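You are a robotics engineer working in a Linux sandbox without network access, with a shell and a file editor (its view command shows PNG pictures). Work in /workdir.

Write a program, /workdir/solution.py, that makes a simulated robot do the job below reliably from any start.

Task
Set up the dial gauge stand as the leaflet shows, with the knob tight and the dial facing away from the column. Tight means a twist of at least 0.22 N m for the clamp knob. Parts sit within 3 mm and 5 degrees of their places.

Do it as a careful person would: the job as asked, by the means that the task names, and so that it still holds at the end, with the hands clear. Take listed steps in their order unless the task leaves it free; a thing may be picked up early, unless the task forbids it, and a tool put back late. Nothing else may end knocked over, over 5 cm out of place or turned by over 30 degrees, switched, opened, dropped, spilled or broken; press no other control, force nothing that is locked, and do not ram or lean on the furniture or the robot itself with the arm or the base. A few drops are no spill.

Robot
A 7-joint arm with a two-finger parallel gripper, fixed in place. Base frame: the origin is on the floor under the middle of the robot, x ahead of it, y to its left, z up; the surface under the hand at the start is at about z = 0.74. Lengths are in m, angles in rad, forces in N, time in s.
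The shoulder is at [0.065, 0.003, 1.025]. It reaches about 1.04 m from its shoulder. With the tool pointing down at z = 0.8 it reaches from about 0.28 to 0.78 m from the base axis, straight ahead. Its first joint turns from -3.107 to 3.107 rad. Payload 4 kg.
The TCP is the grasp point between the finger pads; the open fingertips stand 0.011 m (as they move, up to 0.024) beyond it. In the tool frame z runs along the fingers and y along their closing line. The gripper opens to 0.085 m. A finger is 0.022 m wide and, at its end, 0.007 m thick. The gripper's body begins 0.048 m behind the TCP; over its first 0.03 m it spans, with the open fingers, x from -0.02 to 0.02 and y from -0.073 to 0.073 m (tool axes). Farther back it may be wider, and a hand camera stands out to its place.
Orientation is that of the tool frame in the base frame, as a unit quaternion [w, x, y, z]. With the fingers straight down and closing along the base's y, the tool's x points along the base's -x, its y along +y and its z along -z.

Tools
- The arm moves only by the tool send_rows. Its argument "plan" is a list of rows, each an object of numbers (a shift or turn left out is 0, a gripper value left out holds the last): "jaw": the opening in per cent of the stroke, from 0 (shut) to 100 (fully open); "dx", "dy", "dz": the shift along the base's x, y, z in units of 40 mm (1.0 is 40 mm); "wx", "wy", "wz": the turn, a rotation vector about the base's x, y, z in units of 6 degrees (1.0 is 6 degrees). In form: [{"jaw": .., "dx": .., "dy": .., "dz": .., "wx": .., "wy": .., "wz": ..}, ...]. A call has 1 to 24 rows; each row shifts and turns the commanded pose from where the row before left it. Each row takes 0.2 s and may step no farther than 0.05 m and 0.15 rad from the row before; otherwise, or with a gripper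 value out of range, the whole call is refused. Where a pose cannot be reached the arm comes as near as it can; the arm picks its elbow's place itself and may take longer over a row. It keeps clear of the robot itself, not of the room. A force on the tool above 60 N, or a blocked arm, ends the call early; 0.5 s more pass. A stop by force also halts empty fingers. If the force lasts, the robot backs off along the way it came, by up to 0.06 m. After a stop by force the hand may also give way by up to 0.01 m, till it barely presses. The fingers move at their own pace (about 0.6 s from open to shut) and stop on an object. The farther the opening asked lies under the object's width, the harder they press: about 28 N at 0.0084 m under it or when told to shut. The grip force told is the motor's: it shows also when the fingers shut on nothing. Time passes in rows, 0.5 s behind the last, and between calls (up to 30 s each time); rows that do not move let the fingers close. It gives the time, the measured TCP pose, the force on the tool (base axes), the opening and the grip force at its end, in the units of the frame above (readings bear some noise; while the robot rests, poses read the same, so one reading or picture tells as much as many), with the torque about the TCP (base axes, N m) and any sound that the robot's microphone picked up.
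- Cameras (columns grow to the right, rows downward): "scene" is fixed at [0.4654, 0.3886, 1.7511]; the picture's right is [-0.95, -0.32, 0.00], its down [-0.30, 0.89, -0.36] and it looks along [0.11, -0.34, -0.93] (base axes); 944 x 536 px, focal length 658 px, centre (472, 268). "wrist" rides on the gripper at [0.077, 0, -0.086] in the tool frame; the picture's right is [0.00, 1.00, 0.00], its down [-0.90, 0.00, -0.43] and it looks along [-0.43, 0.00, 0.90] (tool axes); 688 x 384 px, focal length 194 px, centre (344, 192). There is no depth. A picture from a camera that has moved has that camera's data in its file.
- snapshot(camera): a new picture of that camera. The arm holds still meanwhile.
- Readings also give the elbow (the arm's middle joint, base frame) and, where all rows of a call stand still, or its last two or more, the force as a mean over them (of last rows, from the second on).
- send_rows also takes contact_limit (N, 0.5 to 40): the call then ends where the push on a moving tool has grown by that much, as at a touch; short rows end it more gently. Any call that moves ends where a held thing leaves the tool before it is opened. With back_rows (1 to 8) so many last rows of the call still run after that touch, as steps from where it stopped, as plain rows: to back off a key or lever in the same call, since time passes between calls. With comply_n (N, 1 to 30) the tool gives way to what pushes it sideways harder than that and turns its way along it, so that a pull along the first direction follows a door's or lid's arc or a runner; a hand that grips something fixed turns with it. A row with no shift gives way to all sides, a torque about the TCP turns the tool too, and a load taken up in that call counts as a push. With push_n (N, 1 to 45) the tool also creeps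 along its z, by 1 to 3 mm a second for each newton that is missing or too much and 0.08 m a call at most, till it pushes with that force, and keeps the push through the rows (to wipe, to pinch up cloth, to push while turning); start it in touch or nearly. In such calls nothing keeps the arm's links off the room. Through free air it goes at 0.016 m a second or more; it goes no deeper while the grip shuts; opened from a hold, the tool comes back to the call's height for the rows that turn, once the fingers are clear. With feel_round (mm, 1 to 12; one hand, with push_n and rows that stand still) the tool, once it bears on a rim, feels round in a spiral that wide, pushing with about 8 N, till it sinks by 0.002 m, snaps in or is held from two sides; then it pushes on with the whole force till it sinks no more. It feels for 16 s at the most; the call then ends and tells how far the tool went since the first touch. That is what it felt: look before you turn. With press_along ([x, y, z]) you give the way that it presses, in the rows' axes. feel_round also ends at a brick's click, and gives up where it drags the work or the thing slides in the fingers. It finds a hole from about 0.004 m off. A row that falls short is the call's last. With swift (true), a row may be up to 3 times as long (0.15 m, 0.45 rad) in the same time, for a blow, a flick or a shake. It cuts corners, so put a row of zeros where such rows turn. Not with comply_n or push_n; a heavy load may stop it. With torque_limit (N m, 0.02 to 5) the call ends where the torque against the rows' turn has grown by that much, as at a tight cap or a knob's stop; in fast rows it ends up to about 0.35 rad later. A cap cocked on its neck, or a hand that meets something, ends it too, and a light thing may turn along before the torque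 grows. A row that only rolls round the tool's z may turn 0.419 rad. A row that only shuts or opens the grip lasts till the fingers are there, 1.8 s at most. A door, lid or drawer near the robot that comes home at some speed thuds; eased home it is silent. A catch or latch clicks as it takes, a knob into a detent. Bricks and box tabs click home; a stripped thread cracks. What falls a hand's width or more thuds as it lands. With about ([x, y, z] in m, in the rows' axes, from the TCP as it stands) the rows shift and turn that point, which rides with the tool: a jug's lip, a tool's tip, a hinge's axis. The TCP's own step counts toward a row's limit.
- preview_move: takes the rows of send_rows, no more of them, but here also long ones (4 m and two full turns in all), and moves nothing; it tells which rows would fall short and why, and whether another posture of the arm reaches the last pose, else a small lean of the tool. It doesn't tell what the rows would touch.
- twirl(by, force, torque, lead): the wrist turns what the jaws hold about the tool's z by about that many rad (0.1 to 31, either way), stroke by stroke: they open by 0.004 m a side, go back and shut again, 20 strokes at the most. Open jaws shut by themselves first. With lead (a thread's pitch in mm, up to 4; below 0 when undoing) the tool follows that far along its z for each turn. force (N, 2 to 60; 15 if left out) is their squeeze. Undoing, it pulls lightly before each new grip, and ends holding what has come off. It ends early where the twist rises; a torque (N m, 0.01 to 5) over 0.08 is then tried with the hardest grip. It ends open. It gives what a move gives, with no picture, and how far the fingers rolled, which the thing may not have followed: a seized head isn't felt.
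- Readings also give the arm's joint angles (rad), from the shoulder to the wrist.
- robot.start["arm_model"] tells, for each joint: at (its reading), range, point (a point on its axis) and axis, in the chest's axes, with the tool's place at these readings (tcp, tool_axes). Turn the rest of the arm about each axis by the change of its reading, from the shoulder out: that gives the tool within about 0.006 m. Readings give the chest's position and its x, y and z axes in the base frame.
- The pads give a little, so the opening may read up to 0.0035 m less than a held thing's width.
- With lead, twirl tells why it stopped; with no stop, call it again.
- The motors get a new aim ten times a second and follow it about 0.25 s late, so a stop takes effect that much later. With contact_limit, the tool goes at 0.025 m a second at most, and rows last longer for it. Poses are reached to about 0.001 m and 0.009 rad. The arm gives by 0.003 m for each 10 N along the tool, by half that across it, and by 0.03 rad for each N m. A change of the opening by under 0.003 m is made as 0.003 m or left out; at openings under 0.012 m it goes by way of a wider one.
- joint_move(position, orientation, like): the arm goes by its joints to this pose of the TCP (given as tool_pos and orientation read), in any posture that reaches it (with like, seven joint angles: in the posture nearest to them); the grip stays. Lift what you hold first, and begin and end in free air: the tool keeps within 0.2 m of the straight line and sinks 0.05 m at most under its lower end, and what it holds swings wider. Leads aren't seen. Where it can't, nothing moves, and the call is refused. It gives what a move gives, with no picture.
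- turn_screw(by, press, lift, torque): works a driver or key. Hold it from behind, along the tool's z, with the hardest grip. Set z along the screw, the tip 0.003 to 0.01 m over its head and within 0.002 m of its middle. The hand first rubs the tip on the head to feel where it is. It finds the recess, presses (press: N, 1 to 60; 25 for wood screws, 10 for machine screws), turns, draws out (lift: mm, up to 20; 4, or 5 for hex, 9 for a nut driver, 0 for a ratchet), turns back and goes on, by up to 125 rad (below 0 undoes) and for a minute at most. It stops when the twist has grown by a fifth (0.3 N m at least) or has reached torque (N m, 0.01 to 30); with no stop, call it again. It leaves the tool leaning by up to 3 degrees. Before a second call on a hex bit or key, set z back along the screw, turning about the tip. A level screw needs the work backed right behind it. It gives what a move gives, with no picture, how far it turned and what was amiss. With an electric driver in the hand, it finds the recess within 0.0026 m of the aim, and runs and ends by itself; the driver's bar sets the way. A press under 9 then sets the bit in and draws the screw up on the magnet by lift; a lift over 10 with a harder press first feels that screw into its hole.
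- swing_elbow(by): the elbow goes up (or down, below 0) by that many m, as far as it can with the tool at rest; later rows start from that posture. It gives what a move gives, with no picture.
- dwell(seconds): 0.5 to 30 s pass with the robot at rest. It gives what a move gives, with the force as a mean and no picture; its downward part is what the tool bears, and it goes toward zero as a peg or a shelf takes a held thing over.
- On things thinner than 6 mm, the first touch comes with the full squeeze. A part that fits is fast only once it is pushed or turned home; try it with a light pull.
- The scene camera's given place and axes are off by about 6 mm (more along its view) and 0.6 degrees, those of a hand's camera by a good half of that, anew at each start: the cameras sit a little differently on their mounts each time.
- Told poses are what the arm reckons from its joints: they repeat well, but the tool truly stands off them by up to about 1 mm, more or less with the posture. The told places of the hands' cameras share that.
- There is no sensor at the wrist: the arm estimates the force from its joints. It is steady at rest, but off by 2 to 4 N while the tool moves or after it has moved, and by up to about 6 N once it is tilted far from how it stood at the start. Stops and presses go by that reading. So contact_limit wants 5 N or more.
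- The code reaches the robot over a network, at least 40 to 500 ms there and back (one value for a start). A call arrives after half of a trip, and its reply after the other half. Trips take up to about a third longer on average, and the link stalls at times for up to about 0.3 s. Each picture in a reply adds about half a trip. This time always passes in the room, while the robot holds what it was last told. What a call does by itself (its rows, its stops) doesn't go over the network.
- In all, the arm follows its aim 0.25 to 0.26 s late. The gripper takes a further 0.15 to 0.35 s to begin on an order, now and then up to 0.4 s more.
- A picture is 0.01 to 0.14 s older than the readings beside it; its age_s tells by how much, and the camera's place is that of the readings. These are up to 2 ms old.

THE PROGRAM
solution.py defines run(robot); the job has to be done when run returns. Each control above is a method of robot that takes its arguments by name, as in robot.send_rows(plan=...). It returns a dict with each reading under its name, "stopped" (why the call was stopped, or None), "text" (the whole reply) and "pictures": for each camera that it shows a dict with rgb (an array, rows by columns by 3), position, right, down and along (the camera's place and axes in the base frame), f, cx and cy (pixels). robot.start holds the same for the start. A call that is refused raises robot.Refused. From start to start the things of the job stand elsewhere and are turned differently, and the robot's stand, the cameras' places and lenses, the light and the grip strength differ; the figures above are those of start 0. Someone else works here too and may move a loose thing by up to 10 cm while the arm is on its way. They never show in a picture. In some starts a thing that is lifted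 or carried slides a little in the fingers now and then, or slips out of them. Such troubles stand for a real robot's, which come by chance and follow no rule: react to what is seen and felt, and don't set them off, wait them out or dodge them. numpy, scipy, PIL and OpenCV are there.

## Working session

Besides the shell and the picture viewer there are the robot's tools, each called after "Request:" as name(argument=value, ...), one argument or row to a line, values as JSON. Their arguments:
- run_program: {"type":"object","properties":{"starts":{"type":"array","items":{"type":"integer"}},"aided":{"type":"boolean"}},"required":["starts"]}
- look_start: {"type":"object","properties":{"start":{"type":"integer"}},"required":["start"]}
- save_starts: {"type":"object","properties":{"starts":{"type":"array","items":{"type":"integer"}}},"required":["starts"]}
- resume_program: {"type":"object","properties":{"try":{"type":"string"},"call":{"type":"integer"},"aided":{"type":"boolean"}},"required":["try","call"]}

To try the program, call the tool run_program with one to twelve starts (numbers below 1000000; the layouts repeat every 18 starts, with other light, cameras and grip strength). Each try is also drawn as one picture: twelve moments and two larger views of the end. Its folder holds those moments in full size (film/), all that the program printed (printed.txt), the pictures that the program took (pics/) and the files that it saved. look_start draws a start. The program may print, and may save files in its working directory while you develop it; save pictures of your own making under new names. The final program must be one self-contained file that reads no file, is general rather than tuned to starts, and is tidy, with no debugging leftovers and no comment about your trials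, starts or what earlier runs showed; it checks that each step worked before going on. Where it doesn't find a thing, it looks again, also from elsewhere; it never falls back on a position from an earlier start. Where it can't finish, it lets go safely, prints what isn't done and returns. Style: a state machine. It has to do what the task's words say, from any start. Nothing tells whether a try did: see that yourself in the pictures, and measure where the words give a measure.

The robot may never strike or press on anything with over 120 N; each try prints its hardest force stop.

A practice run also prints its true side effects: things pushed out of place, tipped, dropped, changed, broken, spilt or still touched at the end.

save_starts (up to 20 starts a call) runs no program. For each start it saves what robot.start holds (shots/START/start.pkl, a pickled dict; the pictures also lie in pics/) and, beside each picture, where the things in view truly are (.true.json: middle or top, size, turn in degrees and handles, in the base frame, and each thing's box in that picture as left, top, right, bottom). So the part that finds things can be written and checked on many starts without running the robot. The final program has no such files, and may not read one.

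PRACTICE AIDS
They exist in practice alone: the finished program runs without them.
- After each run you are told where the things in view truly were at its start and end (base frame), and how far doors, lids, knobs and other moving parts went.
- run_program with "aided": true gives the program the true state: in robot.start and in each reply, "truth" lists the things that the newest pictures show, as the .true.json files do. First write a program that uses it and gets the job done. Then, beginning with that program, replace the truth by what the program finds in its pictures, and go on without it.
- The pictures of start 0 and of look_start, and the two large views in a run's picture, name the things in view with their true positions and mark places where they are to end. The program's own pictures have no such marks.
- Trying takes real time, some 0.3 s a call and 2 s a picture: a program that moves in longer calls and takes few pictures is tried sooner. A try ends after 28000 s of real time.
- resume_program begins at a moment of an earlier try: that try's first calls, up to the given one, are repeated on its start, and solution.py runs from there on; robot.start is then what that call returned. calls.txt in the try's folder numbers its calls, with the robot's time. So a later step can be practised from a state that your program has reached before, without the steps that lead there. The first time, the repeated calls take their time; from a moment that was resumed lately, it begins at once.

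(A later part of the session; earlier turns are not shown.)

```bash
cd /workdir && cat src/d_arm.py src/e_plan.py
```

```text
# ---------------------------------------------------------------------------- the arm

def rows_for(shift, spin, step):
    count = int(max(norm(shift) / step, norm(spin) / 0.12)) + 1
    values = np.r_[shift / 0.04, np.degrees(spin) / 6] / count
    return [dict(zip(("dx", "dy", "dz", "wx", "wy", "wz"), values.tolist()))] * count


class Arm:
    """The robot's controls in terms of poses, and a model of its joints with the elbow up."""

    def __init__(self, robot):
        self.robot, self.reading = robot, robot.start
        model = robot.start["arm_model"]
        points = np.array(model["point"] + [model["tcp"]]) + robot.start["chest position"]
        self.shoulder = np.r_[points[0, :2], points[1, 2]]
        self.links = norm(np.diff(points[1::2], axis=0))
        self.mount = np.zeros(6)
        self.aim = self.tool            # the commanded pose, from which rows go on

    @property
    def tool(self):
        return Pose(self.reading["tool_pos"], Rotation.from_quat(np.roll(self.reading["orientation"], -1)).as_matrix())

    @property
    def joints(self):
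        return np.array(self.reading["joint angles"])

    @property
    def opening(self):
        return self.reading["width"]

    @property
    def force(self):
        return np.array(self.reading["force"])

    def tool_at(self, joints):
        upper = turn(joints[0] * Z) @ turn(joints[1] * Y)
        fore = upper @ turn(-joints[2] * Z) @ turn(joints[3] * Y)
        hand = fore @ turn(-joints[4] * Z) @ turn(joints[5] * Y) @ turn((np.pi - joints[6]) * Z)
        return Pose(self.shoulder + self.links @ [upper[:, 2], fore[:, 2], hand[:, 2]], hand)

    def joints_for(self, tool):
        upper, fore, hand = self.links
        wrist = tool.p - hand * tool.R[:, 2] - self.shoulder
        elbow = np.arccos(np.clip((wrist @ wrist - upper ** 2 - fore ** 2) / (2 * upper * fore), -1, 1))
        swing = np.arctan2(wrist[1], wrist[0])
        lift = np.arctan2(norm(wrist[:2]), wrist[2]) - np.arctan2(fore * np.sin(elbow), upper + fore * np.cos(elbow))
        rest = (turn(swing * Z) @ turn((lift + elbow) * Y)).T @ tool.R @ turn(np.pi * Z)
        side = 1 if rest[0, 2] >= 0 else -1
        return np.array([swing, lift, 0, elbow, -np.arctan2(side * rest[1, 2], side * rest[0, 2]),
                         side * np.arccos(np.clip(rest[2, 2], -1, 1)),
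                         -np.arctan2(side * rest[2, 1], -side * rest[2, 0])])

    def strain(self, tool):
        """How awkward the pose is for the arm: near 0 at ease, infinite out of reach."""
        _, _, _, elbow, _, bend, roll = np.abs(self.joints_for(tool))
        if not (0.15 < elbow < 2.45 and bend < 1.97 and roll < 2.85):
            return np.inf
        return 2 * ramp(-elbow, -0.7, -0.15) + 2 * ramp(-bend, -0.6, -0.1) + 0.1 * roll + ramp(roll, 2.4, 2.85)

    def eased(self, tool):
        """The pose itself or, where it is just out of reach, leant outward a little."""
        axis = np.cross(tool.p, Z) / norm(tool.p[:2])
        leant = (tool.turned(angle * axis, tool.p) for angle in (0, 0.02, 0.04))
        return next((each for each in leant if self.strain(each) < np.inf), tool)

    def swing_path(self, first, last):
        """The poses that the tool passes when the joints go evenly from the first angles to the last."""
        count = 3 + int(np.abs(last - first).max() / 0.15 + norm(self.tool_at(first).p - self.tool_at(last).p) / 0.025)
        return [self.tool_at(each) for each in np.linspace(first, last, count)]

    def do(self, control, **arguments):
        """Run a control; tell whether it ran to its end."""
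        self.reading = getattr(self.robot, control)(**arguments)
        return not self.reading["stopped"]

    def swing(self, goal):
        """Go to goal along the swing path, in legs that are nearly straight in place and in tilt.

        A single joint move would not do: where it bows much, the robot takes a way of its own.
        """
        first, last = self.joints, self.joints_for(goal)
        marks = np.array([np.r_[pose.p, 0.25 * pose.R[2]] for pose in self.swing_path(first, last)])
        bow = norm(np.diff(marks, 2, axis=0)).max() * (len(marks) - 1) ** 2 / 8
        stops = np.linspace(first, last, 2 + int(np.sqrt(bow / 0.02)))[1:-1]
        return all(self.leg(self.tool_at(joints), joints) for joints in stops) and self.leg(goal, last)

    def leg(self, goal, joints):
        """Go to goal by the joints or, where the robot refuses that, along the same path in rows."""
        try:
            done = self.do("joint_move", position=goal.p.tolist(), like=joints.tolist(),
                           orientation=np.roll(Rotation.from_matrix(goal.R).as_quat(), 1).tolist())
        except self.robot.Refused:
            path = [self.aim] + self.swing_path(self.joints, joints)[1:]
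            done = self.send([row for a, b in itertools.pairwise(path)
                              for row in rows_for(b.p - a.p, turn_vector(b.R @ a.R.T), 0.03)])
        self.aim = goal if done else self.tool
        return done and norm(self.tool.p - goal.p) < 0.01

    def send(self, rows, **options):
        return all(self.do("send_rows", plan=rows[sent:sent + 24], **options) for sent in range(0, len(rows), 24))

    def shift(self, by, spin=np.zeros(3), step=0.025, **options):
        """Shift and turn the tool in rows of at most step; tell whether it went all the way."""
        done = self.send(rows_for(by, spin, step), **options)
        share = 1 if done else (self.tool.p - self.aim.p) @ by / (by @ by + 1e-12)
        self.aim = Pose(self.aim.p + share * by, turn(share * spin) @ self.aim.R)
        if "measured one" in (self.reading["stopped"] or "") or norm(self.aim.p - self.tool.p) > 0.008:
            self.aim = self.tool
        return done

    def move(self, goal, **options):
        return self.shift(goal.p - self.aim.p, turn_vector(goal.R @ self.aim.R.T), **options)

    def grip(self, opening):
        self.do("send_rows", plan=[{"jaw": float(np.clip(opening / 0.085 * 100, 0, 100))}])

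    def look(self):
        return View(self.robot.snapshot(camera="wrist")["pictures"]["wrist"], self.mount, self.tool, self.opening)


# ---------------------------------------------------------------------------- planning

GAP = 0.012                 # how much wider than a part the fingers open
MARGIN = 0.02               # clearance on the way from place to place
TALLEST = 0.05              # on that way, everything stays above parts that have not been seen
GRIPS = [[hand_axes(*way) for way in np.radians(grid(np.arange(0, 360, step), np.arange(-180, 180, 7.5)))]
         for step in (15, 180)]                     # the tool's axes in the frame of a round part, and of a bar
Plan = namedtuple("Plan", "cost pose grip goal")    # where the part is, how it is taken, where it goes


class Grip(Pose):
    """The tool in the frame of a part, which is as wide as width between the fingers."""

    def __init__(self, pose, width):
        super().__init__(pose.p, pose.R)
        self.width = width


def line(a, b):
    return [a.shifted(share * (b.p - a.p)) for share in np.linspace(0, 1, 2 + int(norm(b.p - a.p) / 0.012))]


class Bench:
    """What is known of the bench, its level and the place of each thing, and the ways over it."""

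    def __init__(self, arm):
        self.arm, self.level, self.places = arm, 0.74, {}

    def patch(self, centre, radius, height=0.0, tone="bench"):
        """A round patch of the bench, or of a level top at this height above it."""
        return Solid(Pose([*centre[:2], self.level + height]), [radius, radius, 0], True, tone)

    def solids(self, *without):
        return [solid for thing, pose in self.places.items() if thing not in without for solid in thing.placed(pose)]

    def seat(self, part):
        return (self.places[part.host] if part.host in self.seated() else self.seat(part.host)) * part.seat

    def seated(self):
        """The base and the parts that sit in their places on it."""
        things = [BASE] if BASE in self.places else []
        for part in PARTS:
            if part.host in things and part in self.places:
                off = (self.places[part.host] * part.seat).inverse() * self.places[part]
                if norm(off.p) < 0.0027 and (norm(turn_vector(off.R)) if part.period else tilt(off)) < 0.07:
                    things.append(part)
        return things

    def lose(self, part):
        """Till a missing part is found, keep clear of its seat: it may have dropped in there."""
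        self.places[part] = self.seat(part).shifted(0.005 * Z)

    def in_guide(self, part, pose):
        """Whether the part at this pose is on its stub, column or bush, though perhaps not home."""
        off = pose(part.holds[0]) - self.seat(part)(part.holds[0])
        return norm(off[:2]) < 0.004 and -0.004 < off[2] < part.entry - 0.002 and part.entry > 0

    def stand(self):
        """One model of the base with the parts on it."""
        stand = Thing("stand", list(BASE.solids), period=FULL)
        for part in self.seated()[1:]:
            stand.add(part, self.places[BASE].inverse() * self.places[part])
        return stand

    def move_stand(self, pose):
        for part in self.seated()[1:]:
            self.places[part] = pose * self.places[BASE].inverse() * self.places[part]
        self.places[BASE] = pose

    def room(self, poses, skin, part=None, floor=0.0):
        """The least clearance of the skin at these poses, from the bench and from all but the part."""
        points = np.array([pose(skin) for pose in poses])
        room = min(clearance(points, self.solids(part, LEAFLET)).min(), points[..., 2].min() - self.level - floor)
        if LEAFLET in self.places:
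            room = min(room, clearance(points, LEAFLET.placed(self.places[LEAFLET])).min() - 0.012)
        return room

    def is_free(self, tool, skin, part=None):
        return self.arm.strain(tool) < np.inf and self.room([tool], skin, part, TALLEST) > MARGIN

    def route(self, goal, skin, part):
        """Two poses between which the arm can swing, with straight ways from here and to goal, or None."""
        def ways_out(pose):
            inward = -pose.p * FLAT / norm(pose.p[:2])
            least = min(self.room([pose], skin, part) - 0.002, 0.006)
            for up, back in itertools.product((0, 0.02, 0.035, 0.05, 0.07, 0.1, 0.14, 0.2), (0, 0.04, 0.12)):
                out = pose.shifted(up * Z + back * inward)
                if self.is_free(out, skin, part) and self.room(line(pose, out), skin, part) > least:
                    yield up + 1.5 * back, out

        start = self.arm.aim
        exits = list(ways_out(start))
        if self.room([start], skin, part, TALLEST) > MARGIN:
            exits.append((0, start))
        pairs = itertools.product(exits, list(ways_out(goal)))
        for (length, out), (_, into) in sorted(pairs, key=lambda pair: 1.2 * pair[0][0] + pair[1][0]):
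            first = self.arm.joints_for(out) if length else self.arm.joints
            if self.room(self.arm.swing_path(first, self.arm.joints_for(into)), skin, part, TALLEST) > 0.8 * MARGIN:
                return out, into
        return None

    def way_off(self, part, pose, height):
        """The shift that takes the part off its place: straight up or, from under the bracket, forward."""
        roofed = part is CYLINDER and self.room([pose.shifted(0.025 * Z)], part.skin, part) < 0
        return 0.004 * Z - 0.04 * self.places[BASE].R[:, 0] if roofed else height * Z

    def hover(self, part, pose, grip):
        """The tool drawn back from its grip till the fingertips are clear of the part."""
        points = grip.local(part.skin)
        nearest = points[np.abs(points[:, 0]) < 0.02, 2].min()
        return self.arm.eased(pose * grip * Pose((nearest - 0.012 - fingertip(grip.width + GAP)) * Z))

    def twirl_pose(self):
        """The tool round the knob, rolled as it is, and leant outward as far as keeps the elbow well bent."""
        head, axes = self.seat(KNOB)(0.019 * Z), self.arm.tool.R
        upright = Pose(head + 0.013 * Z, turn(np.cross(Z, axes[:, 2])) @ axes)
        leant = [upright.turned(angle * np.cross(head, Z) / norm(head[:2]), head) for angle in np.arange(0, 0.13, 0.01)]
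        return next((tool for tool in leant if self.arm.joints_for(tool)[3] > 0.5), leant[-1])

    def effort(self, tool):
        return self.arm.strain(tool) + tilt(tool, -1)

    def finger_room(self, part, pose, grip):
        """The clearance of the hand as it comes in round the part and shuts."""
        tool, skin = pose * grip, hand_skin(grip.width + GAP)
        room = self.room([tool, tool.shifted(0.003 * Z)], hand_skin(grip.width), part)
        if room <= 0 or clearance(tool(skin), part.placed(pose)) < 0.002:
            return 0.0
        hover = self.hover(part, pose, grip)
        return min(room, self.room(line(tool, hover), skin, part)) if self.arm.strain(hover) < np.inf else 0.0

    def plan(self, part, pose, goals):
        """The best way to take the part at pose to one of the goals, or None.

        goals tells for a grip where the part may go, as pairs of an added cost and a pose.
        """
        def grip_at(axes, hold, depth):
            width = part.widths[hold]
            return Grip(Pose(part.holds[hold] - (fingertip(width) - depth) * axes[:, 2], axes), width)

        others, picks = self.solids(part), []
        for start, axes in itertools.product([pose * alias for alias in part.aliases], GRIPS[part is BRACKET]):
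            slant = abs(start.R[2] @ axes[:, 1])
            if start.R[2] @ axes[:, 2] < -0.45 and slant < 0.6:
                picks += [(self.effort(start * grip_at(axes, hold, part.depths[0])) + 0.15 * hold + 2 * slant,
                           start, axes, hold) for hold in range(len(part.holds))]
        best = Plan(np.inf, None, None, None)
        for cost, start, axes, hold in sorted(picks, key=lambda pick: pick[0]):
            if cost >= best.cost:
                break
            grips = [grip_at(axes, hold, depth) for depth in part.depths]
            drops = sorted(((extra + self.effort(goal * grips[0]), goal) for extra, goal in goals(grips[0])
                            if cost + extra < best.cost and tilt(goal * grips[0], -1) < 1.65), key=lambda drop: drop[0])
            if not drops or cost + drops[0][0] >= best.cost:
                continue
            eye = (start * grips[0])(CAMERA_ON_TOOL)
            cost += 3 * any(solid.hides(eye, start(part.holds[hold])) for solid in others)
            for rank, grip in enumerate(grips):
                room = self.finger_room(part, start, grip)
                base = cost + 0.1 * rank + 0.3 * ramp(-room, -0.0024, -0.0018) if room > 0.0018 else np.inf
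                best = next((Plan(base + extra, start, grip, goal) for extra, goal in drops[:6]
                             if base + extra < best.cost and self.finger_room(part, goal, grip) > 0.0015), best)
        return best if best.grip else None

    def plan_fitting(self, part, pose):
        """The best way to take the part from pose straight to its seat, or None.

        A gauge that does not lie face up may go in turned aside, to be turned right with a new grip.
        """
        seat = self.seat(part)
        most_tilt = {GAUGE: 1.6, CYLINDER: 1.4, KNOB: 0.3}.get(part, 0.8)
        falls = (0, 0.004, 0.008) if part is BUSH else (0,)
        asides = span(2, 0.25) if part is GAUGE and tilt(pose) > 1 else [0]

        def goals(grip):
            tool = seat * grip
            if tilt(tool, -1) > most_tilt:
                return []
            if part.period:
                return [(abs(tool.R[2, 1]) + 3 * abs(aside) + 3 * bool(aside),
                         seat.turned(aside * Z, self.seat(BUSH).p)) for aside in asides]
            facing = np.arctan2(-grip.R[0, 1], grip.R[1, 1]) + np.pi
            return [(0.5 * abs(yaw) + 100 * fall, seat * Pose(fall * Z, turn((yaw - facing) * Z)))
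                    for yaw in (0, -0.5, 0.5, -1, 1, -1.6, 1.6) for fall in falls]

        return self.plan(part, pose, goals) if part.lies_flat(pose) else None

    def free_spot(self, part, pose, views):
        """A bare spot of the bench within easy reach, near the part."""
        spots = grid(np.arange(0.4, 0.72, 0.02), np.arange(-0.4, 0.5, 0.02), [self.level])
        patch = spots[:, None] + np.vstack([circle(0, radius, 0.03)[0] for radius in (0.03, 0.07)])
        seen = sum(view.sample(np.dstack([view.tone("bench") * view.free, view.free]), view.pixels(patch)).sum(1)
                   for view in views)
        room = np.min([solid.distance(spots + 0.01 * Z) for solid in self.solids(part)], 0)
        merit = (np.minimum(room, 0.12) - 0.1 * norm(spots - pose.p) - 0.3 * np.abs(norm(spots[:, :2]) - 0.56)
                 + 0.1 * np.minimum(seen[:, 0] / (seen[:, 1] + 1), 0.85))
        return spots[merit.argmax()]

    def plan_parking(self, part, pose, spot):
        """The best way to set the part down at the spot so that it is nearer to being fitted, or None."""
        goals, onward = [], None
        for resting, yaw in itertools.product(part.restings, np.arange(0, FULL, np.pi / 6)):
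            goal = Pose(spot, turn(yaw * Z)) * resting
            goal = goal.shifted((spot - goal(part.middle)) * FLAT)
            if tilt(goal) > tilt(pose) + 0.8 or self.room([goal.shifted(0.012 * Z)], part.skin, part) < 0.01:
                continue
            if part.shows_yaw(goal) or not yaw:
                onward = self.plan_fitting(part, goal)
            if onward or tilt(goal) < tilt(pose) - 0.3 or norm((spot - pose.p)[:2]) > 0.05:
                cost = onward.cost if onward else 15 + 3 * tilt(goal)
                goals += [(cost + 100 * fall, goal.shifted(fall * Z)) for fall in (0, 0.005)]
        return self.plan(part, pose, lambda grip: goals)

    def plan_push(self, part, pose):
        """A pose of the shut fingers beside the part and a stroke that pushes it into the open, or None."""
        skin, points, others = hand_skin(0), pose(part.skin), self.solids(part)
        middle, best = pose(part.middle), (np.inf, None)
        body = np.vstack([solid.skin(0.008) for solid in part.placed(pose)[:2]])        # without the gauge's stem
        on_edge = part is BRACKET and abs(pose.R[2, 1]) > 0.95      # then a push at its top tips it flat
        height = points[:, 2].min() + (0.028 if on_edge else 0.004)
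        least = min(clearance(points + 0.003 * Z, others) - 0.004, 0.002)
        for bearing, length in grid(np.arange(0, FULL, np.pi / 12), (0.02, 0.04, 0.08)):
            way = turn(bearing * Z) @ X
            swept = np.vstack([points + 0.003 * Z + share * length * way for share in (0.3, 0.6, 1)])
            if clearance(swept, others) < least:
                continue
            there = points + length * way
            hemmed = np.max([ramp(-solid.distance(there), -0.04, 0) for solid in others], 0).mean()
            hemmed += on_edge * (1 - abs(way @ pose.R[:, 2]))
            rear, bulk = ((each[np.abs(each @ np.cross(Z, way)) < 0.012] @ way).min()
                          for each in (points - middle, body - middle))
            tip, stroke = middle + (rear - 0.016) * way, (bulk - rear + length + 0.008) * way
            for yaw, lean in grid(bearing + np.arange(4) * np.pi / 2, span(0.9, 0.45)):
                axes = hand_axes(yaw, lean)
                tool = Pose(tip - fingertip(0) * axes[:, 2], axes)
                tool = tool.shifted((height - tool(skin[skin[:, 2] > 0])[:, 2].min()) * Z)
                cost = (10 * hemmed + 10 * abs(norm(there.mean(0)[:2]) - 0.56)
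                        + self.effort(tool) + self.effort(tool.shifted(stroke)))
                if (cost < best[0] and clearance(tool(skin), part.placed(pose)) > 0.002
                        and self.room(line(tool, tool.shifted(stroke)), skin, part) > 0.002):
                    best = cost, (tool, stroke)
        return best[1]
```

```bash
cd /workdir && cat src/c_vision.py
```

```text
# ---------------------------------------------------------------------------- vision

class View:
    """A picture of the hand camera. mount is the camera's error on its mount, shared by all views."""

    def __init__(self, picture, mount, tool, opening):
        axes = np.array([picture["right"], picture["down"], picture["along"]], float).T
        self.told = Pose(picture["position"], Rotation.from_matrix(axes).as_matrix())
        self.focal, self.centre = picture["f"], np.array([picture["cx"], picture["cy"]]) - 0.5
        self.mount, self.tool = mount, tool
        rgb = np.asarray(picture["rgb"], np.float32)
        self.size = np.array(rgb.shape[1::-1])
        self.image = cv2.GaussianBlur(rgb * (140 / max(np.median(rgb), 1)), (0, 0), 0.6)
        self.fingers = [solid.placed(tool) for solid in gripper(opening)]
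        self.free = ~self.covered(self.fingers + [HAND_BODY[0].placed(tool)], 3)
        self.tones = {name: np.rint(255 * fit).astype(np.uint8) for name, fit in self.find_tones().items()}

    @property
    def camera(self):
        return self.told * Pose(self.mount[:3], turn(self.mount[3:]))

    def tone(self, name):
        return self.tones[name] / np.float32(255)

    def pixels(self, points, camera=None):
        local = (camera or self.camera).local(points)
        return self.centre + self.focal * local[..., :2] / np.maximum(local[..., 2:], 0.004)

    def sample(self, image, pixels, order=cv2.INTER_LINEAR):
        """The image at these pixels, 0 outside."""
        flat = np.clip(pixels, -9, 9999).astype(np.float32).reshape(-1, 2)
        rows = np.resize(flat, (len(flat) // 1024 + 1, 1024, 2))
        values = cv2.remap(image, rows[..., 0], rows[..., 1], order).reshape(-1, *image.shape[2:])
        return values[:len(flat)].reshape(pixels.shape[:-1] + image.shape[2:])

    def covered(self, solids, margin):
        """The pixels that these solids cover."""
        mask = np.zeros(self.size[::-1], np.uint8)
        camera = self.camera
        for solid in solids:
            points = solid.skin(0.008 if solid.is_round else 0.03)
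            points = points[camera.local(points)[:, 2] > 0.015]
            if len(points) > 2:
                cv2.fillConvexPoly(mask, cv2.convexHull(np.rint(self.pixels(points)).astype(np.int32)), 1)
        return cv2.dilate(mask, np.ones((2 * margin + 1,) * 2, np.uint8)) > 0

    def find_tones(self):
        """For each tone, how well each pixel fits it, judged against the green bench around it."""
        log = np.log(cv2.GaussianBlur(self.image, (0, 0), 0.6) + 8)
        red, green, blue = log.transpose(2, 0, 1)
        colour = np.dstack([log.mean(2), green - (red + blue) / 2, blue - red])
        calm = cv2.GaussianBlur(colour, (0, 0), 2)
        neutral = np.median(calm[..., 1][~self.free])
        green = max(np.percentile(calm[..., 1][self.free], 75) - neutral, 0.04)
        greenest = self.free & (calm[..., 1] > neutral + 0.45 * green)
        usual = np.median(calm[greenest], 0) if greenest.any() else np.array([5, neutral + green, 0])
        bench = (greenest & (np.abs(calm[..., 2] - usual[2]) < 0.12)).astype(np.float32)[..., None]

        def around(image):
            small = cv2.resize(image, None, fx=1 / 8, fy=1 / 8, interpolation=cv2.INTER_AREA)
            return cv2.resize(cv2.GaussianBlur(small, (0, 0), 3), tuple(self.size.tolist()))

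        local = (around(calm * bench) + 0.01 * usual) / (around(bench)[..., None] + 0.01)
        light, greener, bluer = (colour - local).astype(np.float32).transpose(2, 0, 1)
        is_blue, is_brass = ramp(bluer, 0.17, 0.3), ramp(-bluer, 0.15, 0.25)
        plain = (1 - is_blue) * (1 - is_brass)
        grey = ramp(-greener / np.maximum(local[..., 1] - neutral, 0.04), 0.3, 0.62).astype(np.float32)
        bench = plain * (1 - grey) * ramp(light, -1.1, -0.8) * ramp(-light, -0.3, -0.18)
        return {"bench": bench, "blue": is_blue, "brass": is_brass, "hole": ramp(-light, 0.1, 0.4),
                "black": plain * (1 - bench) * ramp(-light, 0.15, 0.45),
                "granite": plain * (1 - bench) * ramp(-light, -0.25, 0.0),
                "steel": plain * (1 - bench) * ramp(light, -0.5, -0.25),
                "white": plain * (1 - bench) * ramp(light, 0.0, 0.2),
                "rod": np.maximum(1 - bench, ramp(np.abs(light), 0.1, 0.25)), "paper": 1 - bench}

    def seen_edges(self, thing, pose, blockers, step):
        """The thing's edge points (in its own frame) and tangents that this view can show."""
        eye = self.camera.p
        points, tangents = thing.edges(pose.local(eye), step)
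        placed = pose(points)
        pixels = self.pixels(placed)
        seen = ((pixels > 6) & (pixels < self.size - 7)).all(1) & (self.camera.local(placed)[:, 2] > 0.02)
        for solid in self.fingers + list(blockers):
            seen &= ~solid.hides(eye, placed, 0.0006)
        along = self.pixels(pose(points + 1e-4 * tangents)) - pixels
        seen &= norm(along) * norm(placed - eye) > 0.3e-4 * self.focal
        return points[seen], tangents[seen]

    def normals(self, points, tangents):
        along = self.pixels(points + 1e-4 * tangents) - self.pixels(points)
        return along[..., ::-1] * [-1, 1] / (norm(along)[..., None] + 1e-12)

    def nearest_edges(self, points, tangents, reach):
        """Where the picture has an edge across each point, that way across, and how clear it is."""
        pixels, normals = self.pixels(points), self.normals(points, tangents)
        offsets = np.arange(-reach - 1, reach + 1.01, 0.25)
        line = pixels[:, None] + offsets[:, None] * normals[:, None]
        profile = sum(self.sample(self.image, line + k * normals[:, None, ::-1] * [1, -1], cv2.INTER_CUBIC)
                      for k in (-1, 0, 1)) / 3
        slope = norm(profile[:, 4:] - profile[:, :-4])
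        before, here, after, offsets = slope[:, :-2], slope[:, 1:-1], slope[:, 2:], offsets[3:-3]
        merit = here * (here >= before) * (here > after) * np.exp(-0.5 * (offsets / reach) ** 2)
        best = np.arange(len(points)), merit.argmax(1)
        bend = np.minimum((before - 2 * here + after)[best], -1e-6)
        found = offsets[best[1]] + 0.125 * (before - after)[best] / bend
        return pixels + found[:, None] * normals, normals, (merit[best] > 0) * ramp(here[best], 3, 15)

    def edge_match(self, points, tangents):
        """How well the picture's edges follow each set of points, from 0 to 1."""
        pixels, normals = self.pixels(points), self.normals(points, tangents)
        across = norm(self.sample(self.image, pixels + normals) - self.sample(self.image, pixels - normals))
        beside = normals[..., ::-1] * [1, -1]
        along = norm(self.sample(self.image, pixels + beside) - self.sample(self.image, pixels - beside))
        return (np.maximum(across - along, 0) / (across + 15)).mean(-1)


def best_of(sightings):
    """The best of these pairs of a merit and a pose."""
    return max(sightings, key=lambda sighting: sighting[0])


def fit(views, thing, pose, spread, frame=None, blockers=(), reaches=(4, 3, 2, 1.5, 1.5), mount_spread=None):
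    """Fit the thing's edges to the views; return its pose and the share of edge points that agree.

    spread tells how far the pose may be off in the six ways of frame (0 holds one fast). With
    mount_spread, the camera's mount is fitted too.
    """
    frame = frame or Pose(pose(thing.middle))
    spread = np.r_[spread, np.zeros(6) if mount_spread is None else mount_spread]
    free = np.flatnonzero(spread)
    mount, change, share = views[0].mount, np.zeros(12), 0.0
    first_mount = mount.copy()
    for reach in reaches:
        now, matches = pose.nudged(change[:6], frame), []
        for view in views:
            step = 2.5 * norm(now.p - view.camera.p) / view.focal
            points, tangents = view.seen_edges(thing, now, blockers, step)
            if len(points):
                matches.append((view, points) + view.nearest_edges(now(points), tangents @ now.R.T, reach))
        if sum(len(match[1]) for match in matches) < 10:
            return now, 0.0

        def misses(guess):
            moved, shifted = pose.nudged(guess[:6], frame), first_mount + guess[6:]
            on_mount = Pose(shifted[:3], turn(shifted[3:]))
            return np.concatenate([((view.pixels(moved(points), view.told * on_mount) - found) * normals).sum(1)
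                                   for view, points, found, normals, _ in matches])

        clear = np.concatenate([match[4] for match in matches])
        miss, step = misses(change), np.zeros(len(free))
        slopes = np.array([misses(change + 1e-6 * np.eye(12)[k]) - miss for k in free]).T / 1e-6
        for _ in range(8):
            weight = clear / (1 + ((miss + slopes @ step) / (0.3 * reach)) ** 2) ** 2 / 0.5 ** 2
            step = -np.linalg.solve(slopes.T * weight @ slopes + np.diag(spread[free] ** -2.0),
                                    slopes.T @ (weight * miss) + change[free] / spread[free] ** 2)
        change[free] += step
        mount[:] = first_mount + change[6:]
        share = np.mean((np.abs(miss + slopes @ step) < 0.7) * ramp(clear, 0, 0.3))
    return pose.nudged(change[:6], frame), share


def agreement(view, thing, pose, blockers=()):
    """The share of the thing's edge points that the view shows where this pose has them."""
    return fit([view], thing, pose, [0.0005, 0.0005, 0.0005, 0, 0, 0], Pose(pose.p), blockers, reaches=(1.5,))[1]


def best_match(views, thing, pose, steps, frame, blockers=()):
    """The pose, nudged by that one of the steps with which the views show its edges best."""
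    poses = [pose.nudged(step, frame) for step in steps]
    merits = -1e-3 * norm(steps)
    for view in views:
        points, tangents = view.seen_edges(thing, pose, blockers, 3 * norm(pose.p - view.camera.p) / view.focal)
        if len(points):
            merits += len(points) * view.edge_match(np.array([each(points) for each in poses]),
                                                    np.array([tangents @ each.R.T for each in poses]))
    return poses[merits.argmax()]


def follow(views, thing, pose, blockers, reach=0.004):
    """Fit a resting thing that lies within reach of this pose; return its pose and the share as fit does."""
    frame = Pose(pose(thing.middle))
    views = closest_views(views, frame.p, 4)
    shifts = np.arange(-reach, reach + 1e-6, 0.001)
    yaws = np.linspace(-0.15, 0.15, 11) if thing.shows_yaw(pose) else [0]
    pose = best_match(views, thing, pose, grid(shifts, shifts, [0], [0], [0], yaws), frame, blockers)
    return fit(views, thing, pose, [0.002, 0.002, 0, 0, 0, 0.2 * max(yaws)], blockers=blockers,
               reaches=(2.5, 2, 1.5, 1.5))


class Outline:
    """The edges of a part just where one view shows them: a model by which small slides can be told."""

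    def __init__(self, view, part, pose, blockers):
        points, tangents = view.seen_edges(part, pose, blockers, 2 * norm(pose.p - view.camera.p) / view.focal)
        if len(points):
            found, _, clear = view.nearest_edges(pose(points), tangents @ pose.R.T, 2)
            local = view.camera.local(pose(points))
            local[:, :2] = (found - view.centre) / view.focal * local[:, 2:]
            points, tangents = pose.local(view.camera(local))[clear > 0.5], tangents[clear > 0.5]
        self.points, self.tangents = points, tangents

    def edges(self, eye, step):
        return self.points, self.tangents


class Pattern:
    """How a thing looks from above as it rests: points that show its tones, and points around it."""

    def __init__(self, thing, resting):
        self.thing, self.resting = thing, resting
        self.period = thing.period or FULL * thing.shows_yaw(resting)
        skin = resting(thing.skin)
        low, high = skin.min(0), skin.max(0)
        self.step = max(0.0025, np.sqrt(np.prod((high - low)[:2])) / 16)
        plan = grid(*[np.arange(low[k] - 0.012, high[k] + 0.012, self.step / 2) for k in (0, 1)])
        heights = np.linspace(low[2], high[2], 40)
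        columns = np.dstack([np.repeat(plan[:, None], len(heights), 1), np.tile(heights, (len(plan), 1))])
        top, foot, gap = -np.ones(len(plan)), np.ones(len(plan)), np.ones(len(plan))
        tones = np.full(len(plan), "", object)
        for solid in thing.placed(resting):
            distance = solid.distance(columns)
            inside = distance < 1e-4
            highest = np.where(inside, heights, -1).max(1)
            tones[highest > top] = solid.tone
            top, foot = np.maximum(top, highest), np.minimum(foot, np.where(inside, heights, 1).min(1))
            gap = np.minimum(gap, distance.min(1))
        points = np.c_[plan, top]
        for centre, radius, tone in thing.circles:
            off = resting.local(points) - centre
            tones[(norm(off[:, :2]) < radius) & (np.abs(off[:, 2]) < 0.001)] = tone
        shuffled = np.random.default_rng(0).permutation
        inner = np.flatnonzero(top >= 0)
        self.inner = []
        for tone in sorted(set(tones[inner])):
            chosen = shuffled(inner[tones[inner] == tone])
            self.inner.append((tone, points[chosen[:max(12, int(60 * len(chosen) / len(inner)))]]))
        self.inner.sort(key=lambda group: -len(group[1]))
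        outer = shuffled(np.flatnonzero((gap > 0.002) & (gap < 0.004 + self.step / 2)))[:48]
        nearest = inner[norm(plan[outer, None] - plan[inner]).argmin(1)]
        self.outer, self.outward = plan[outer], plan[outer] - plan[nearest]
        self.heights = foot[nearest], top[nearest]
        self.rim = plan[nearest] - 0.002 * self.outward / norm(self.outward)[:, None]

    def score(self, views, masks, places, ground):
        """How well the views show the thing at each place (x, y, yaw), with the solid ground around it."""
        cos, sin, level = np.cos(places[:, 2:]), np.sin(places[:, 2:]), ground.top

        def spun(points):
            return np.dstack([cos * points[:, 0] - sin * points[:, 1], sin * points[:, 0] + cos * points[:, 1]])

        def placed(points, heights):
            flat = spun(points) + places[:, None, :2]
            return np.dstack([flat, np.broadcast_to(level + heights, flat.shape[:2])])

        telling = {"black": "paper"} if ground.tone == "granite" else {}        # there, only gloss shows on black
        inner = [(telling.get(tone, tone), placed(points, points[:, 2])) for tone, points in self.inner]
        sums, shown = np.zeros((2, 2, len(places))), np.zeros(len(places))
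        for view, mask in zip(views, masks):
            way = np.c_[places[:, :2], np.full(len(places), level)] - view.camera.p
            steep = -way[:, 2] / norm(way)
            near = steep > 0.5
            if not near.any():
                continue

            def seen(tone, points):
                return view.sample(np.dstack([tone * mask, mask]), view.pixels(points[near])).sum(1).T

            facing = (spun(self.outward) * way[:, None, :2]).sum(2) < 0
            outer = placed(self.outer, np.where(facing, *self.heights))
            inside = sum(seen(view.tone(tone), points) for tone, points in inner)
            outside = seen(view.tone(ground.tone), outer)
            if ground.tone != "bench":      # too like the parts in tone, so the step in colour must tell
                pixels = view.pixels(outer[near]), view.pixels(placed(self.rim, self.heights[1])[near])
                beyond, within = (np.log(view.sample(view.image, each) + 30) for each in pixels)
                outside[0] = (ramp(norm(beyond - within), 0.1, 0.3) * view.sample(mask, pixels[0])).sum(1)
            sums[:, :, near] += np.array([inside, outside]) * steep[near] ** 4
            shown[near] = np.maximum(shown[near], inside[1] / sum(points.shape[1] for _, points in inner))
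        inside, outside = sums[:, 0] / (sums[:, 1] + 1e-6)
        return inside * ramp(outside, 0.25, 0.92) * ramp(shown, 0.35, 0.7)

    def likely_places(self, views, masks, ground):
        """The places on the ground that are worth scoring: the thing's main tone with ground near it."""
        tone, points = self.inner[0]
        anchor, across = points.mean(0), span(norm(ground.half[:2]), self.step)
        spots = ground.pose.p + grid(across, across, [ground.half[2]])
        spots = spots[ground.distance(spots) < 0.002] + anchor[2] * Z
        rim = circle(0, norm(self.outer - anchor[:2]).max(), 1)[0]
        worth = np.zeros(len(spots), bool)
        for view, mask in zip(views, masks):
            way = spots - view.camera.p
            nearby = cv2.blur(view.tone(tone) * mask, (7, 7))
            hits = np.flatnonzero((way[:, 2] < -0.5 * norm(way)) & (view.sample(nearby, view.pixels(spots)) > 0.3))
            if len(hits):
                hits = hits[view.sample(view.tone(ground.tone), view.pixels(spots[hits, None] + rim)).mean(1) > 0.3]
            worth[hits] = True
        yaws = np.arange(0, self.period, np.pi / 12) if self.period else np.zeros(1)
        return np.vstack([np.c_[(spots[worth] - turn(yaw * Z) @ anchor)[:, :2], np.full(worth.sum(), yaw)]
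                          for yaw in yaws])

    def search(self, views, known, ground):
        """The merit, from 0 to 1, and the pose of the likeliest sighting on the ground, among the known solids."""
        masks = [(view.free & ~view.covered(known, 1)).astype(np.float32) for view in views]
        places = self.likely_places(views, masks, ground)
        scores = np.concatenate([self.score(views, masks, some, ground)
                                 for some in np.array_split(places, len(places) // 4000 + 1)])
        best = 0.0, None
        for _ in range(4):
            if not len(scores) or scores.max() < max(0.25, 0.8 * best[0]):
                break
            place = places[scores.argmax()]
            scores[(norm(places[:, :2] - place[:2]) < 0.02) & (np.abs(wrap(places[:, 2] - place[2])) < 0.6)] = 0
            steps = np.linspace(-1, 1, 5)
            finer = place + grid(steps * self.step, steps * self.step, steps * 0.18 if self.period else [0])
            place = finer[self.score(views, masks, finer, ground).argmax()]
            pose = Pose([*place[:2], ground.top], turn(place[2] * Z)) * self.resting
            pose, share = follow(views, self.thing, pose, known)
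            flat = pose * self.resting.inverse()
            place = np.array([[*flat.p[:2], np.arctan2(flat.R[1, 0], flat.R[0, 0])]])
            merit = self.score(views, masks, place, ground)[0] * (0.5 + 0.5 * ramp(share, 0.2, 0.8))
            best = best_of([best, (merit, pose)])
        return best


class Clues:
    """What a view tells of a thing in any pose: which way its edges run, and how far it sees unhindered."""

    def __init__(self, view, known, tone):
        self.view, self.camera, self.tone = view, view.camera, view.tone(tone)
        rays = (grid(*[np.arange(0.5, size, 2) for size in view.size]) - view.centre) / view.focal
        rays = self.camera(np.c_[rays, np.ones(len(rays))])
        depth = np.min([np.minimum(solid.met(self.camera.p, rays), 9) for solid in known], 0)
        depth = cv2.resize(depth.reshape(-1, view.size[1] // 2).T, view.free.shape[::-1], None, 0, 0, cv2.INTER_NEAREST)
        self.depth = (depth * view.free).astype(np.float32)
        across, down = (cv2.Sobel(np.log(view.image + 30), -1, *order) for order in ((1, 0), (0, 1)))
        doubled = np.dstack([(down ** 2 - across ** 2).sum(2), -2 * (across * down).sum(2)])
        self.edges = doubled / ((across ** 2 + down ** 2).sum(2)[..., None] + 0.6)      # at twice their angle
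        self.edges[cv2.morphologyEx(self.depth, cv2.MORPH_GRADIENT, np.ones((5, 5))) > 0.015] *= 0.2

    def unhindered(self, local):
        """The pixels of points in the camera's frame, and which of them nothing known hides."""
        pixels = self.view.pixels(local, Pose())
        return pixels, self.view.sample(self.depth, pixels, cv2.INTER_NEAREST) > np.abs(local[..., 2]) - 0.002

    def for_middle(self, spots):
        """How far the tone at each spot speaks for the thing's middle being there."""
        pixels, seen = self.unhindered(self.camera.local(spots))
        return seen * (self.view.sample(cv2.blur(self.tone, (9, 9)), pixels) - 0.7)

    def for_outline(self, points, tangents, blur):
        """How far the view speaks for each outline, which is given in the camera's frame."""
        pixels, seen = self.unhindered(points)
        along = (tangents[..., :2] * points[..., 2:] - points[..., :2] * tangents[..., 2:]) @ [1, 1j]
        edges = self.view.sample(cv2.GaussianBlur(self.edges, (0, 0), blur), pixels) @ [1, 1j]
        agreement = np.clip((edges * along.conj() / (along + 1e-12)).real * (1 + blur), -1, 1)
        inner = self.view.sample(self.tone, 0.85 * pixels + 0.15 * pixels.mean(1, keepdims=True))
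        return (seen * (agreement + inner - 1.25)).mean(1)


def search_askew(views, thing, known, level, centre, radius):
    """The merit and the pose of a thing that may lean on anything: guesses are culled and bred in turn."""
    rng, brood = np.random.default_rng(0), 15000
    clues = [Clues(view, known, "rod" if thing is GAUGE else thing.solids[0].tone) for view in views]
    sides = Rotation.random(150, rng).apply(Z)
    outlines = [np.hstack(thing.edges(thing.middle + 0.2 * side, 0.002)) for side in sides]
    lengths = np.array([len(outline) for outline in outlines])
    outlines = np.array([rng.choice(outline, 60) for outline in outlines]) - np.r_[thing.middle, 0, 0, 0]

    def evidence(middles, axes, blur):
        total = -1.0 * (np.minimum(clearance(middles[:, None], known), middles[:, 2] - level) < 0.003)
        for clue in clues:
            local, spin = clue.camera.local(middles), axes.transpose(0, 2, 1) @ clue.camera.R
            side = (np.einsum("nij,nj->ni", spin, -local) @ sides.T).argmax(1)
            points, tangents = local[:, None] + outlines[side, :, :3] @ spin, outlines[side, :, 3:] @ spin
            total += clue.for_outline(points, tangents, blur) * lengths[side] / lengths.mean()
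        return total

    spots = centre * FLAT + grid(span(radius, 0.005), span(radius, 0.005), level + np.arange(0.008, 0.14, 0.005))
    away = np.min([solid.distance(spots) for solid in known if thing.period or solid.tone != "paper"], 0)
    if thing.period:                    # a thing with an arm may stand up on it, a round one lies against something
        away = np.minimum(away, spots[:, 2] - level)
    spots = spots[(away > 0.006) & (away < 0.7 * norm(thing.skin - thing.middle).max() + 0.005)]
    if not len(spots):
        return 0.0, None
    votes = sum(clue.for_middle(spots) for clue in clues)
    middles = rng.choice(spots[votes >= min(0.5 * votes.max(), votes.max())], 8 * brood)
    axes = Rotation.random(8 * brood, rng).as_matrix()
    for blur, kept in ((3, 2000), (3, 1000), (2.5, 600), (2, 400), (1.5, 200), (1, 100), (1, 50), (1, 8)):
        order = np.argsort(-np.concatenate([evidence(middles[k:k + 5000], axes[k:k + 5000], blur)
                                            for k in range(0, len(axes), 5000)]))
        cells = np.rint(np.c_[middles / 0.01, axes[:, :, 2] / 0.4, axes[:, :, 0] / 0.4 * bool(thing.period)])
        parents = np.resize(order[np.sort(np.unique(cells[order], axis=0, return_index=True)[1])[:kept]], brood)
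        shake = rng.normal(size=(brood, 6)) * rng.random((brood, 1)) * blur
        spins = np.outer(rng.random(brood) * (rng.random(brood) < 0.3), FULL * Z)
        shake[:kept] = spins[:kept] = 0
        middles = middles[parents] + 0.0015 * shake[:, :3]
        axes = (Rotation.from_rotvec(0.08 * shake[:, 3:]).as_matrix() @ axes[parents]
                @ Rotation.from_rotvec(spins).as_matrix())
    sightings = []
    for middle, axis in zip(middles[:kept], axes):
        pose, share = fit(views, thing, Pose(middle, axis) * Pose(-thing.middle), [0.003] * 3 + [0.1] * 3,
                          blockers=known, reaches=(3, 2, 1.5, 1.5))
        room = min(clearance(pose(thing.skin), known), pose(thing.skin)[:, 2].min() - level)
        seen = evidence(pose(thing.middle)[None], pose.R[None], 1)[0]
        sightings.append(((seen - 0.5) / 1.4 * ramp(share, 0.3, 0.47) * ramp(room, -0.009, -0.005), pose))
        note("  askew", seen, share, room * 1000, pose)
    return best_of(sightings)


def shows_other_side(view, part, pose):
    """Whether the gauge or the anvil, whose outlines hardly tell, shows the face that this pose has turned away.

    The dial is known by its ten numbers, and the anvil's underside by its hole.
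    """
    eye = pose.local(view.camera.p)
    if part not in (GAUGE, ANVIL) or abs(eye[2]) < 0.35 * norm(eye):
        return False

    def light_around(radius):
        ring = radius * circle(0, 1, 0.05)[0] + part.skin[:, 2].max() * (eye[2] > 0) * Z
        return np.log(view.sample(view.image, view.pixels(pose(ring)))[:, 1] + 10)

    if part is ANVIL:
        note("hole", eye[2] / norm(eye), np.median(light_around(0.011)) - np.median(light_around(0.0025)))
        return (abs(np.median(light_around(0.011)) - np.median(light_around(0.0025))) > 0.22) == (eye[2] > 0)
    light = np.mean([light_around(radius) for radius in np.linspace(0.015, 0.019, 5)], 0)
    ripples = np.abs(np.fft.rfft(light)) / len(light)
    note("dial", eye[2] / norm(eye), 1000 * ripples[10], 1000 * ripples[7:14].mean())
    return ripples[10] < 0.003 if eye[2] > 0 else ripples[10] > max(0.005, 2 * ripples[7:14].mean())


def closest_views(views, point, count):
    """The views that show the point best: from near, and clear of the fingers."""
    def shows(view):
        near = view.pixels(point + circle(0, 0.02, 1)[0])
        return (view.sample(view.free.astype(np.float32), near).mean() + 0.01) / norm(point - view.camera.p) ** 2

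    ranked = sorted(views, key=shows, reverse=True)[:count]
    return [view for view in ranked if shows(view) > 0.5 * shows(ranked[0])]


def find_leaflet(views, level, base):
    """The pose of the leaflet that stands behind the base, by the bench in front of it and beside it."""
    up = LEAFLET.solids[0].pose.R[:, 2]
    across = np.outer(np.linspace(-0.2, 0.2, 11), Y)
    ends = [np.outer([0.02, 0.05, 0.08], up) + side * Y for side in (-1, 1)]
    groups = [("paper", across + 0.015 * up), ("bench", across - 0.012 * X)]
    groups += [(tone, end * [1, half, 1]) for end in ends for tone, half in (("paper", 0.2), ("bench", 0.225))]
    best = 0.4, None
    feet = grid(base[0] + np.arange(0.06, 0.4, 0.008), base[1] + np.arange(-0.3, 0.3, 0.012), [level])
    for yaw in np.arange(-0.7, 0.71, 0.05):
        score = np.ones(len(feet))
        for tone, points in groups:
            points = feet[:, None] + points @ turn(yaw * Z).T
            sums = sum(view.sample(np.dstack([view.tone(tone) * view.free, view.free]), view.pixels(points)).sum(1)
                       for view in views)
            score *= sums[:, 0] / (sums[:, 1] + 0.1)
        best = best_of([best, (score.max(), Pose(feet[score.argmax()], turn(yaw * Z)))])
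    if best[1] is None:
        return None
    return fit(closest_views(views, best[1].p, 3), LEAFLET, best[1], [0.01, 0.01, 0, 0, 0, 0.05],
               reaches=(8, 5, 3, 2))[0]
```

```bash
cd /workdir && ls runs | tail -40 | tr '\n' ' '; echo; ls runs/033_start202; grep -h "on seat setting" runs/0{2,3}*/printed.txt | awk '{print}' | cut -c1-140 | tail -70
```

```text
026_start93 026_start94 026_start95 027_start88 028_start88 029_start88 030_start65 030_start67 030_start68 030_start71 030_start72 030_start73 030_start74 030_start88 031_start200 031_start201 031_start202 031_start203 031_start204 031_start205 031_start206 031_start207 031_start208 031_start209 032_start200 033_start202 033_start210 033_start211 033_start212 033_start213 033_start214 033_start215 033_start216 033_start217 033_start218 033_start219 033_start220 034_start214 035_start214 036_start214 
calls.txt
film
film.png
log.txt
ov
pics
printed.txt
rec.pkl
solution.py
```

```bash
cd /workdir && grep -H " held " runs/*/printed.txt | awk '{ if ($6>1.5) print}' | cut -c1-170 | tail -80; cat src/z_dev.py | head -60
```

```text
# ---- development only
import json, os, pickle, time, traceback
np.set_printoptions(precision=2, suppress=True, linewidth=200)
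REPLAY = None
EXP = None
JOB = []
_init = Job.__init__
def _init2(s, r): JOB.append(s); _init(s, r)
Job.__init__ = _init2
OUT = "."
_calls = []
def _fmt(a):
    if isinstance(a, Pose):
        return "P[%.4f %.4f %.4f|x %s z %s]" % (*a.p, a.R[:, 0].round(2), a.R[:, 2].round(2))
    if isinstance(a, (float, np.floating)): return "%.4g" % a
    if isinstance(a, (list, tuple)): return "[" + " ".join(map(_fmt, a)) + "]"
    return str(a)
def note(*a):
    with open(OUT + "/log.txt", "a") as f: f.write("%d " % len(_calls) + " ".join(map(_fmt, a)) + "\n")
def draw(name, v, items, k=3, pad=25):
    os.makedirs(OUT + "/ov", exist_ok=True)
    P = [pose(v.seen_edges(t, pose, [s for u, q in items if u is not t for s in u.placed(q)], 3 * norm(pose.p - v.camera.p) / v.focal)[0]) for t, pose in items]
    uv = v.pixels(np.vstack(P + [items[0][1].p[None]]))
    a = np.clip(uv.min(0) - pad, 0, v.size - 20).astype(int); b = np.clip(uv.max(0) + pad, a + 10, v.size).astype(int)
    im = cv2.resize(np.clip(v.image, 0, 255).astype(np.uint8)[a[1]:b[1], a[0]:b[0], ::-1], None, fx=k, fy=k, interpolation=cv2.INTER_CUBIC)
    for q in (uv - a + .5) * k - .5:
        x, y = np.rint(q).astype(int)
        if 0 <= y < im.shape[0] - 1 and 0 <= x < im.shape[1] - 1: im[y:y + 2, x:x + 2] = (0, 0, 255)
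    cv2.imwrite(OUT + "/ov/%03d_%s.jpg" % (len(_calls), name), im)
def _slim(r):
    r = dict(r)
    if "pictures" in r: r["pictures"] = {k: {**p, "rgb": cv2.imencode(".png", np.asarray(p["rgb"]))[1]} for k, p in r["pictures"].items()}
    return r
def _fat(r):
    r = dict(r)
    if "pictures" in r: r["pictures"] = {k: {**p, "rgb": cv2.imdecode(p["rgb"], 1)} for k, p in r["pictures"].items()}
    return r
class Done(BaseException): pass
class Recorder:
    def __init__(self, robot, replay):
        self.robot, self.old = robot, []
        self.Refused = robot.Refused if robot else type("Refused", (Exception,), {})
        if replay:
            start, calls = pickle.load(open(replay[0] + "/rec.pkl", "rb"))
            self.start, self.old = _fat(start), calls[:replay[1]]
        else: self.start = robot.start
    def __getattr__(self, name):
        def call(**k):
            n = len(_calls)
            if n < len(self.old):
                if self.old[n][0] != name: note("MISMATCH", name, self.old[n][0]); raise Done()
                r = self.old[n][2]; _calls.append(self.old[n]); r = _fat(r) if isinstance(r, dict) else self.Refused(r)
            else:
                if not self.robot: raise Done()
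                if EXP and not self.__dict__.get("in_exp"):
                    self.in_exp = True; EXP(JOB[0]); raise Done()
                try: r = getattr(self.robot, name)(**k); _calls.append((name, k, _slim(r)))
                except self.Refused as e: r = e; _calls.append((name, k, str(e)))
```

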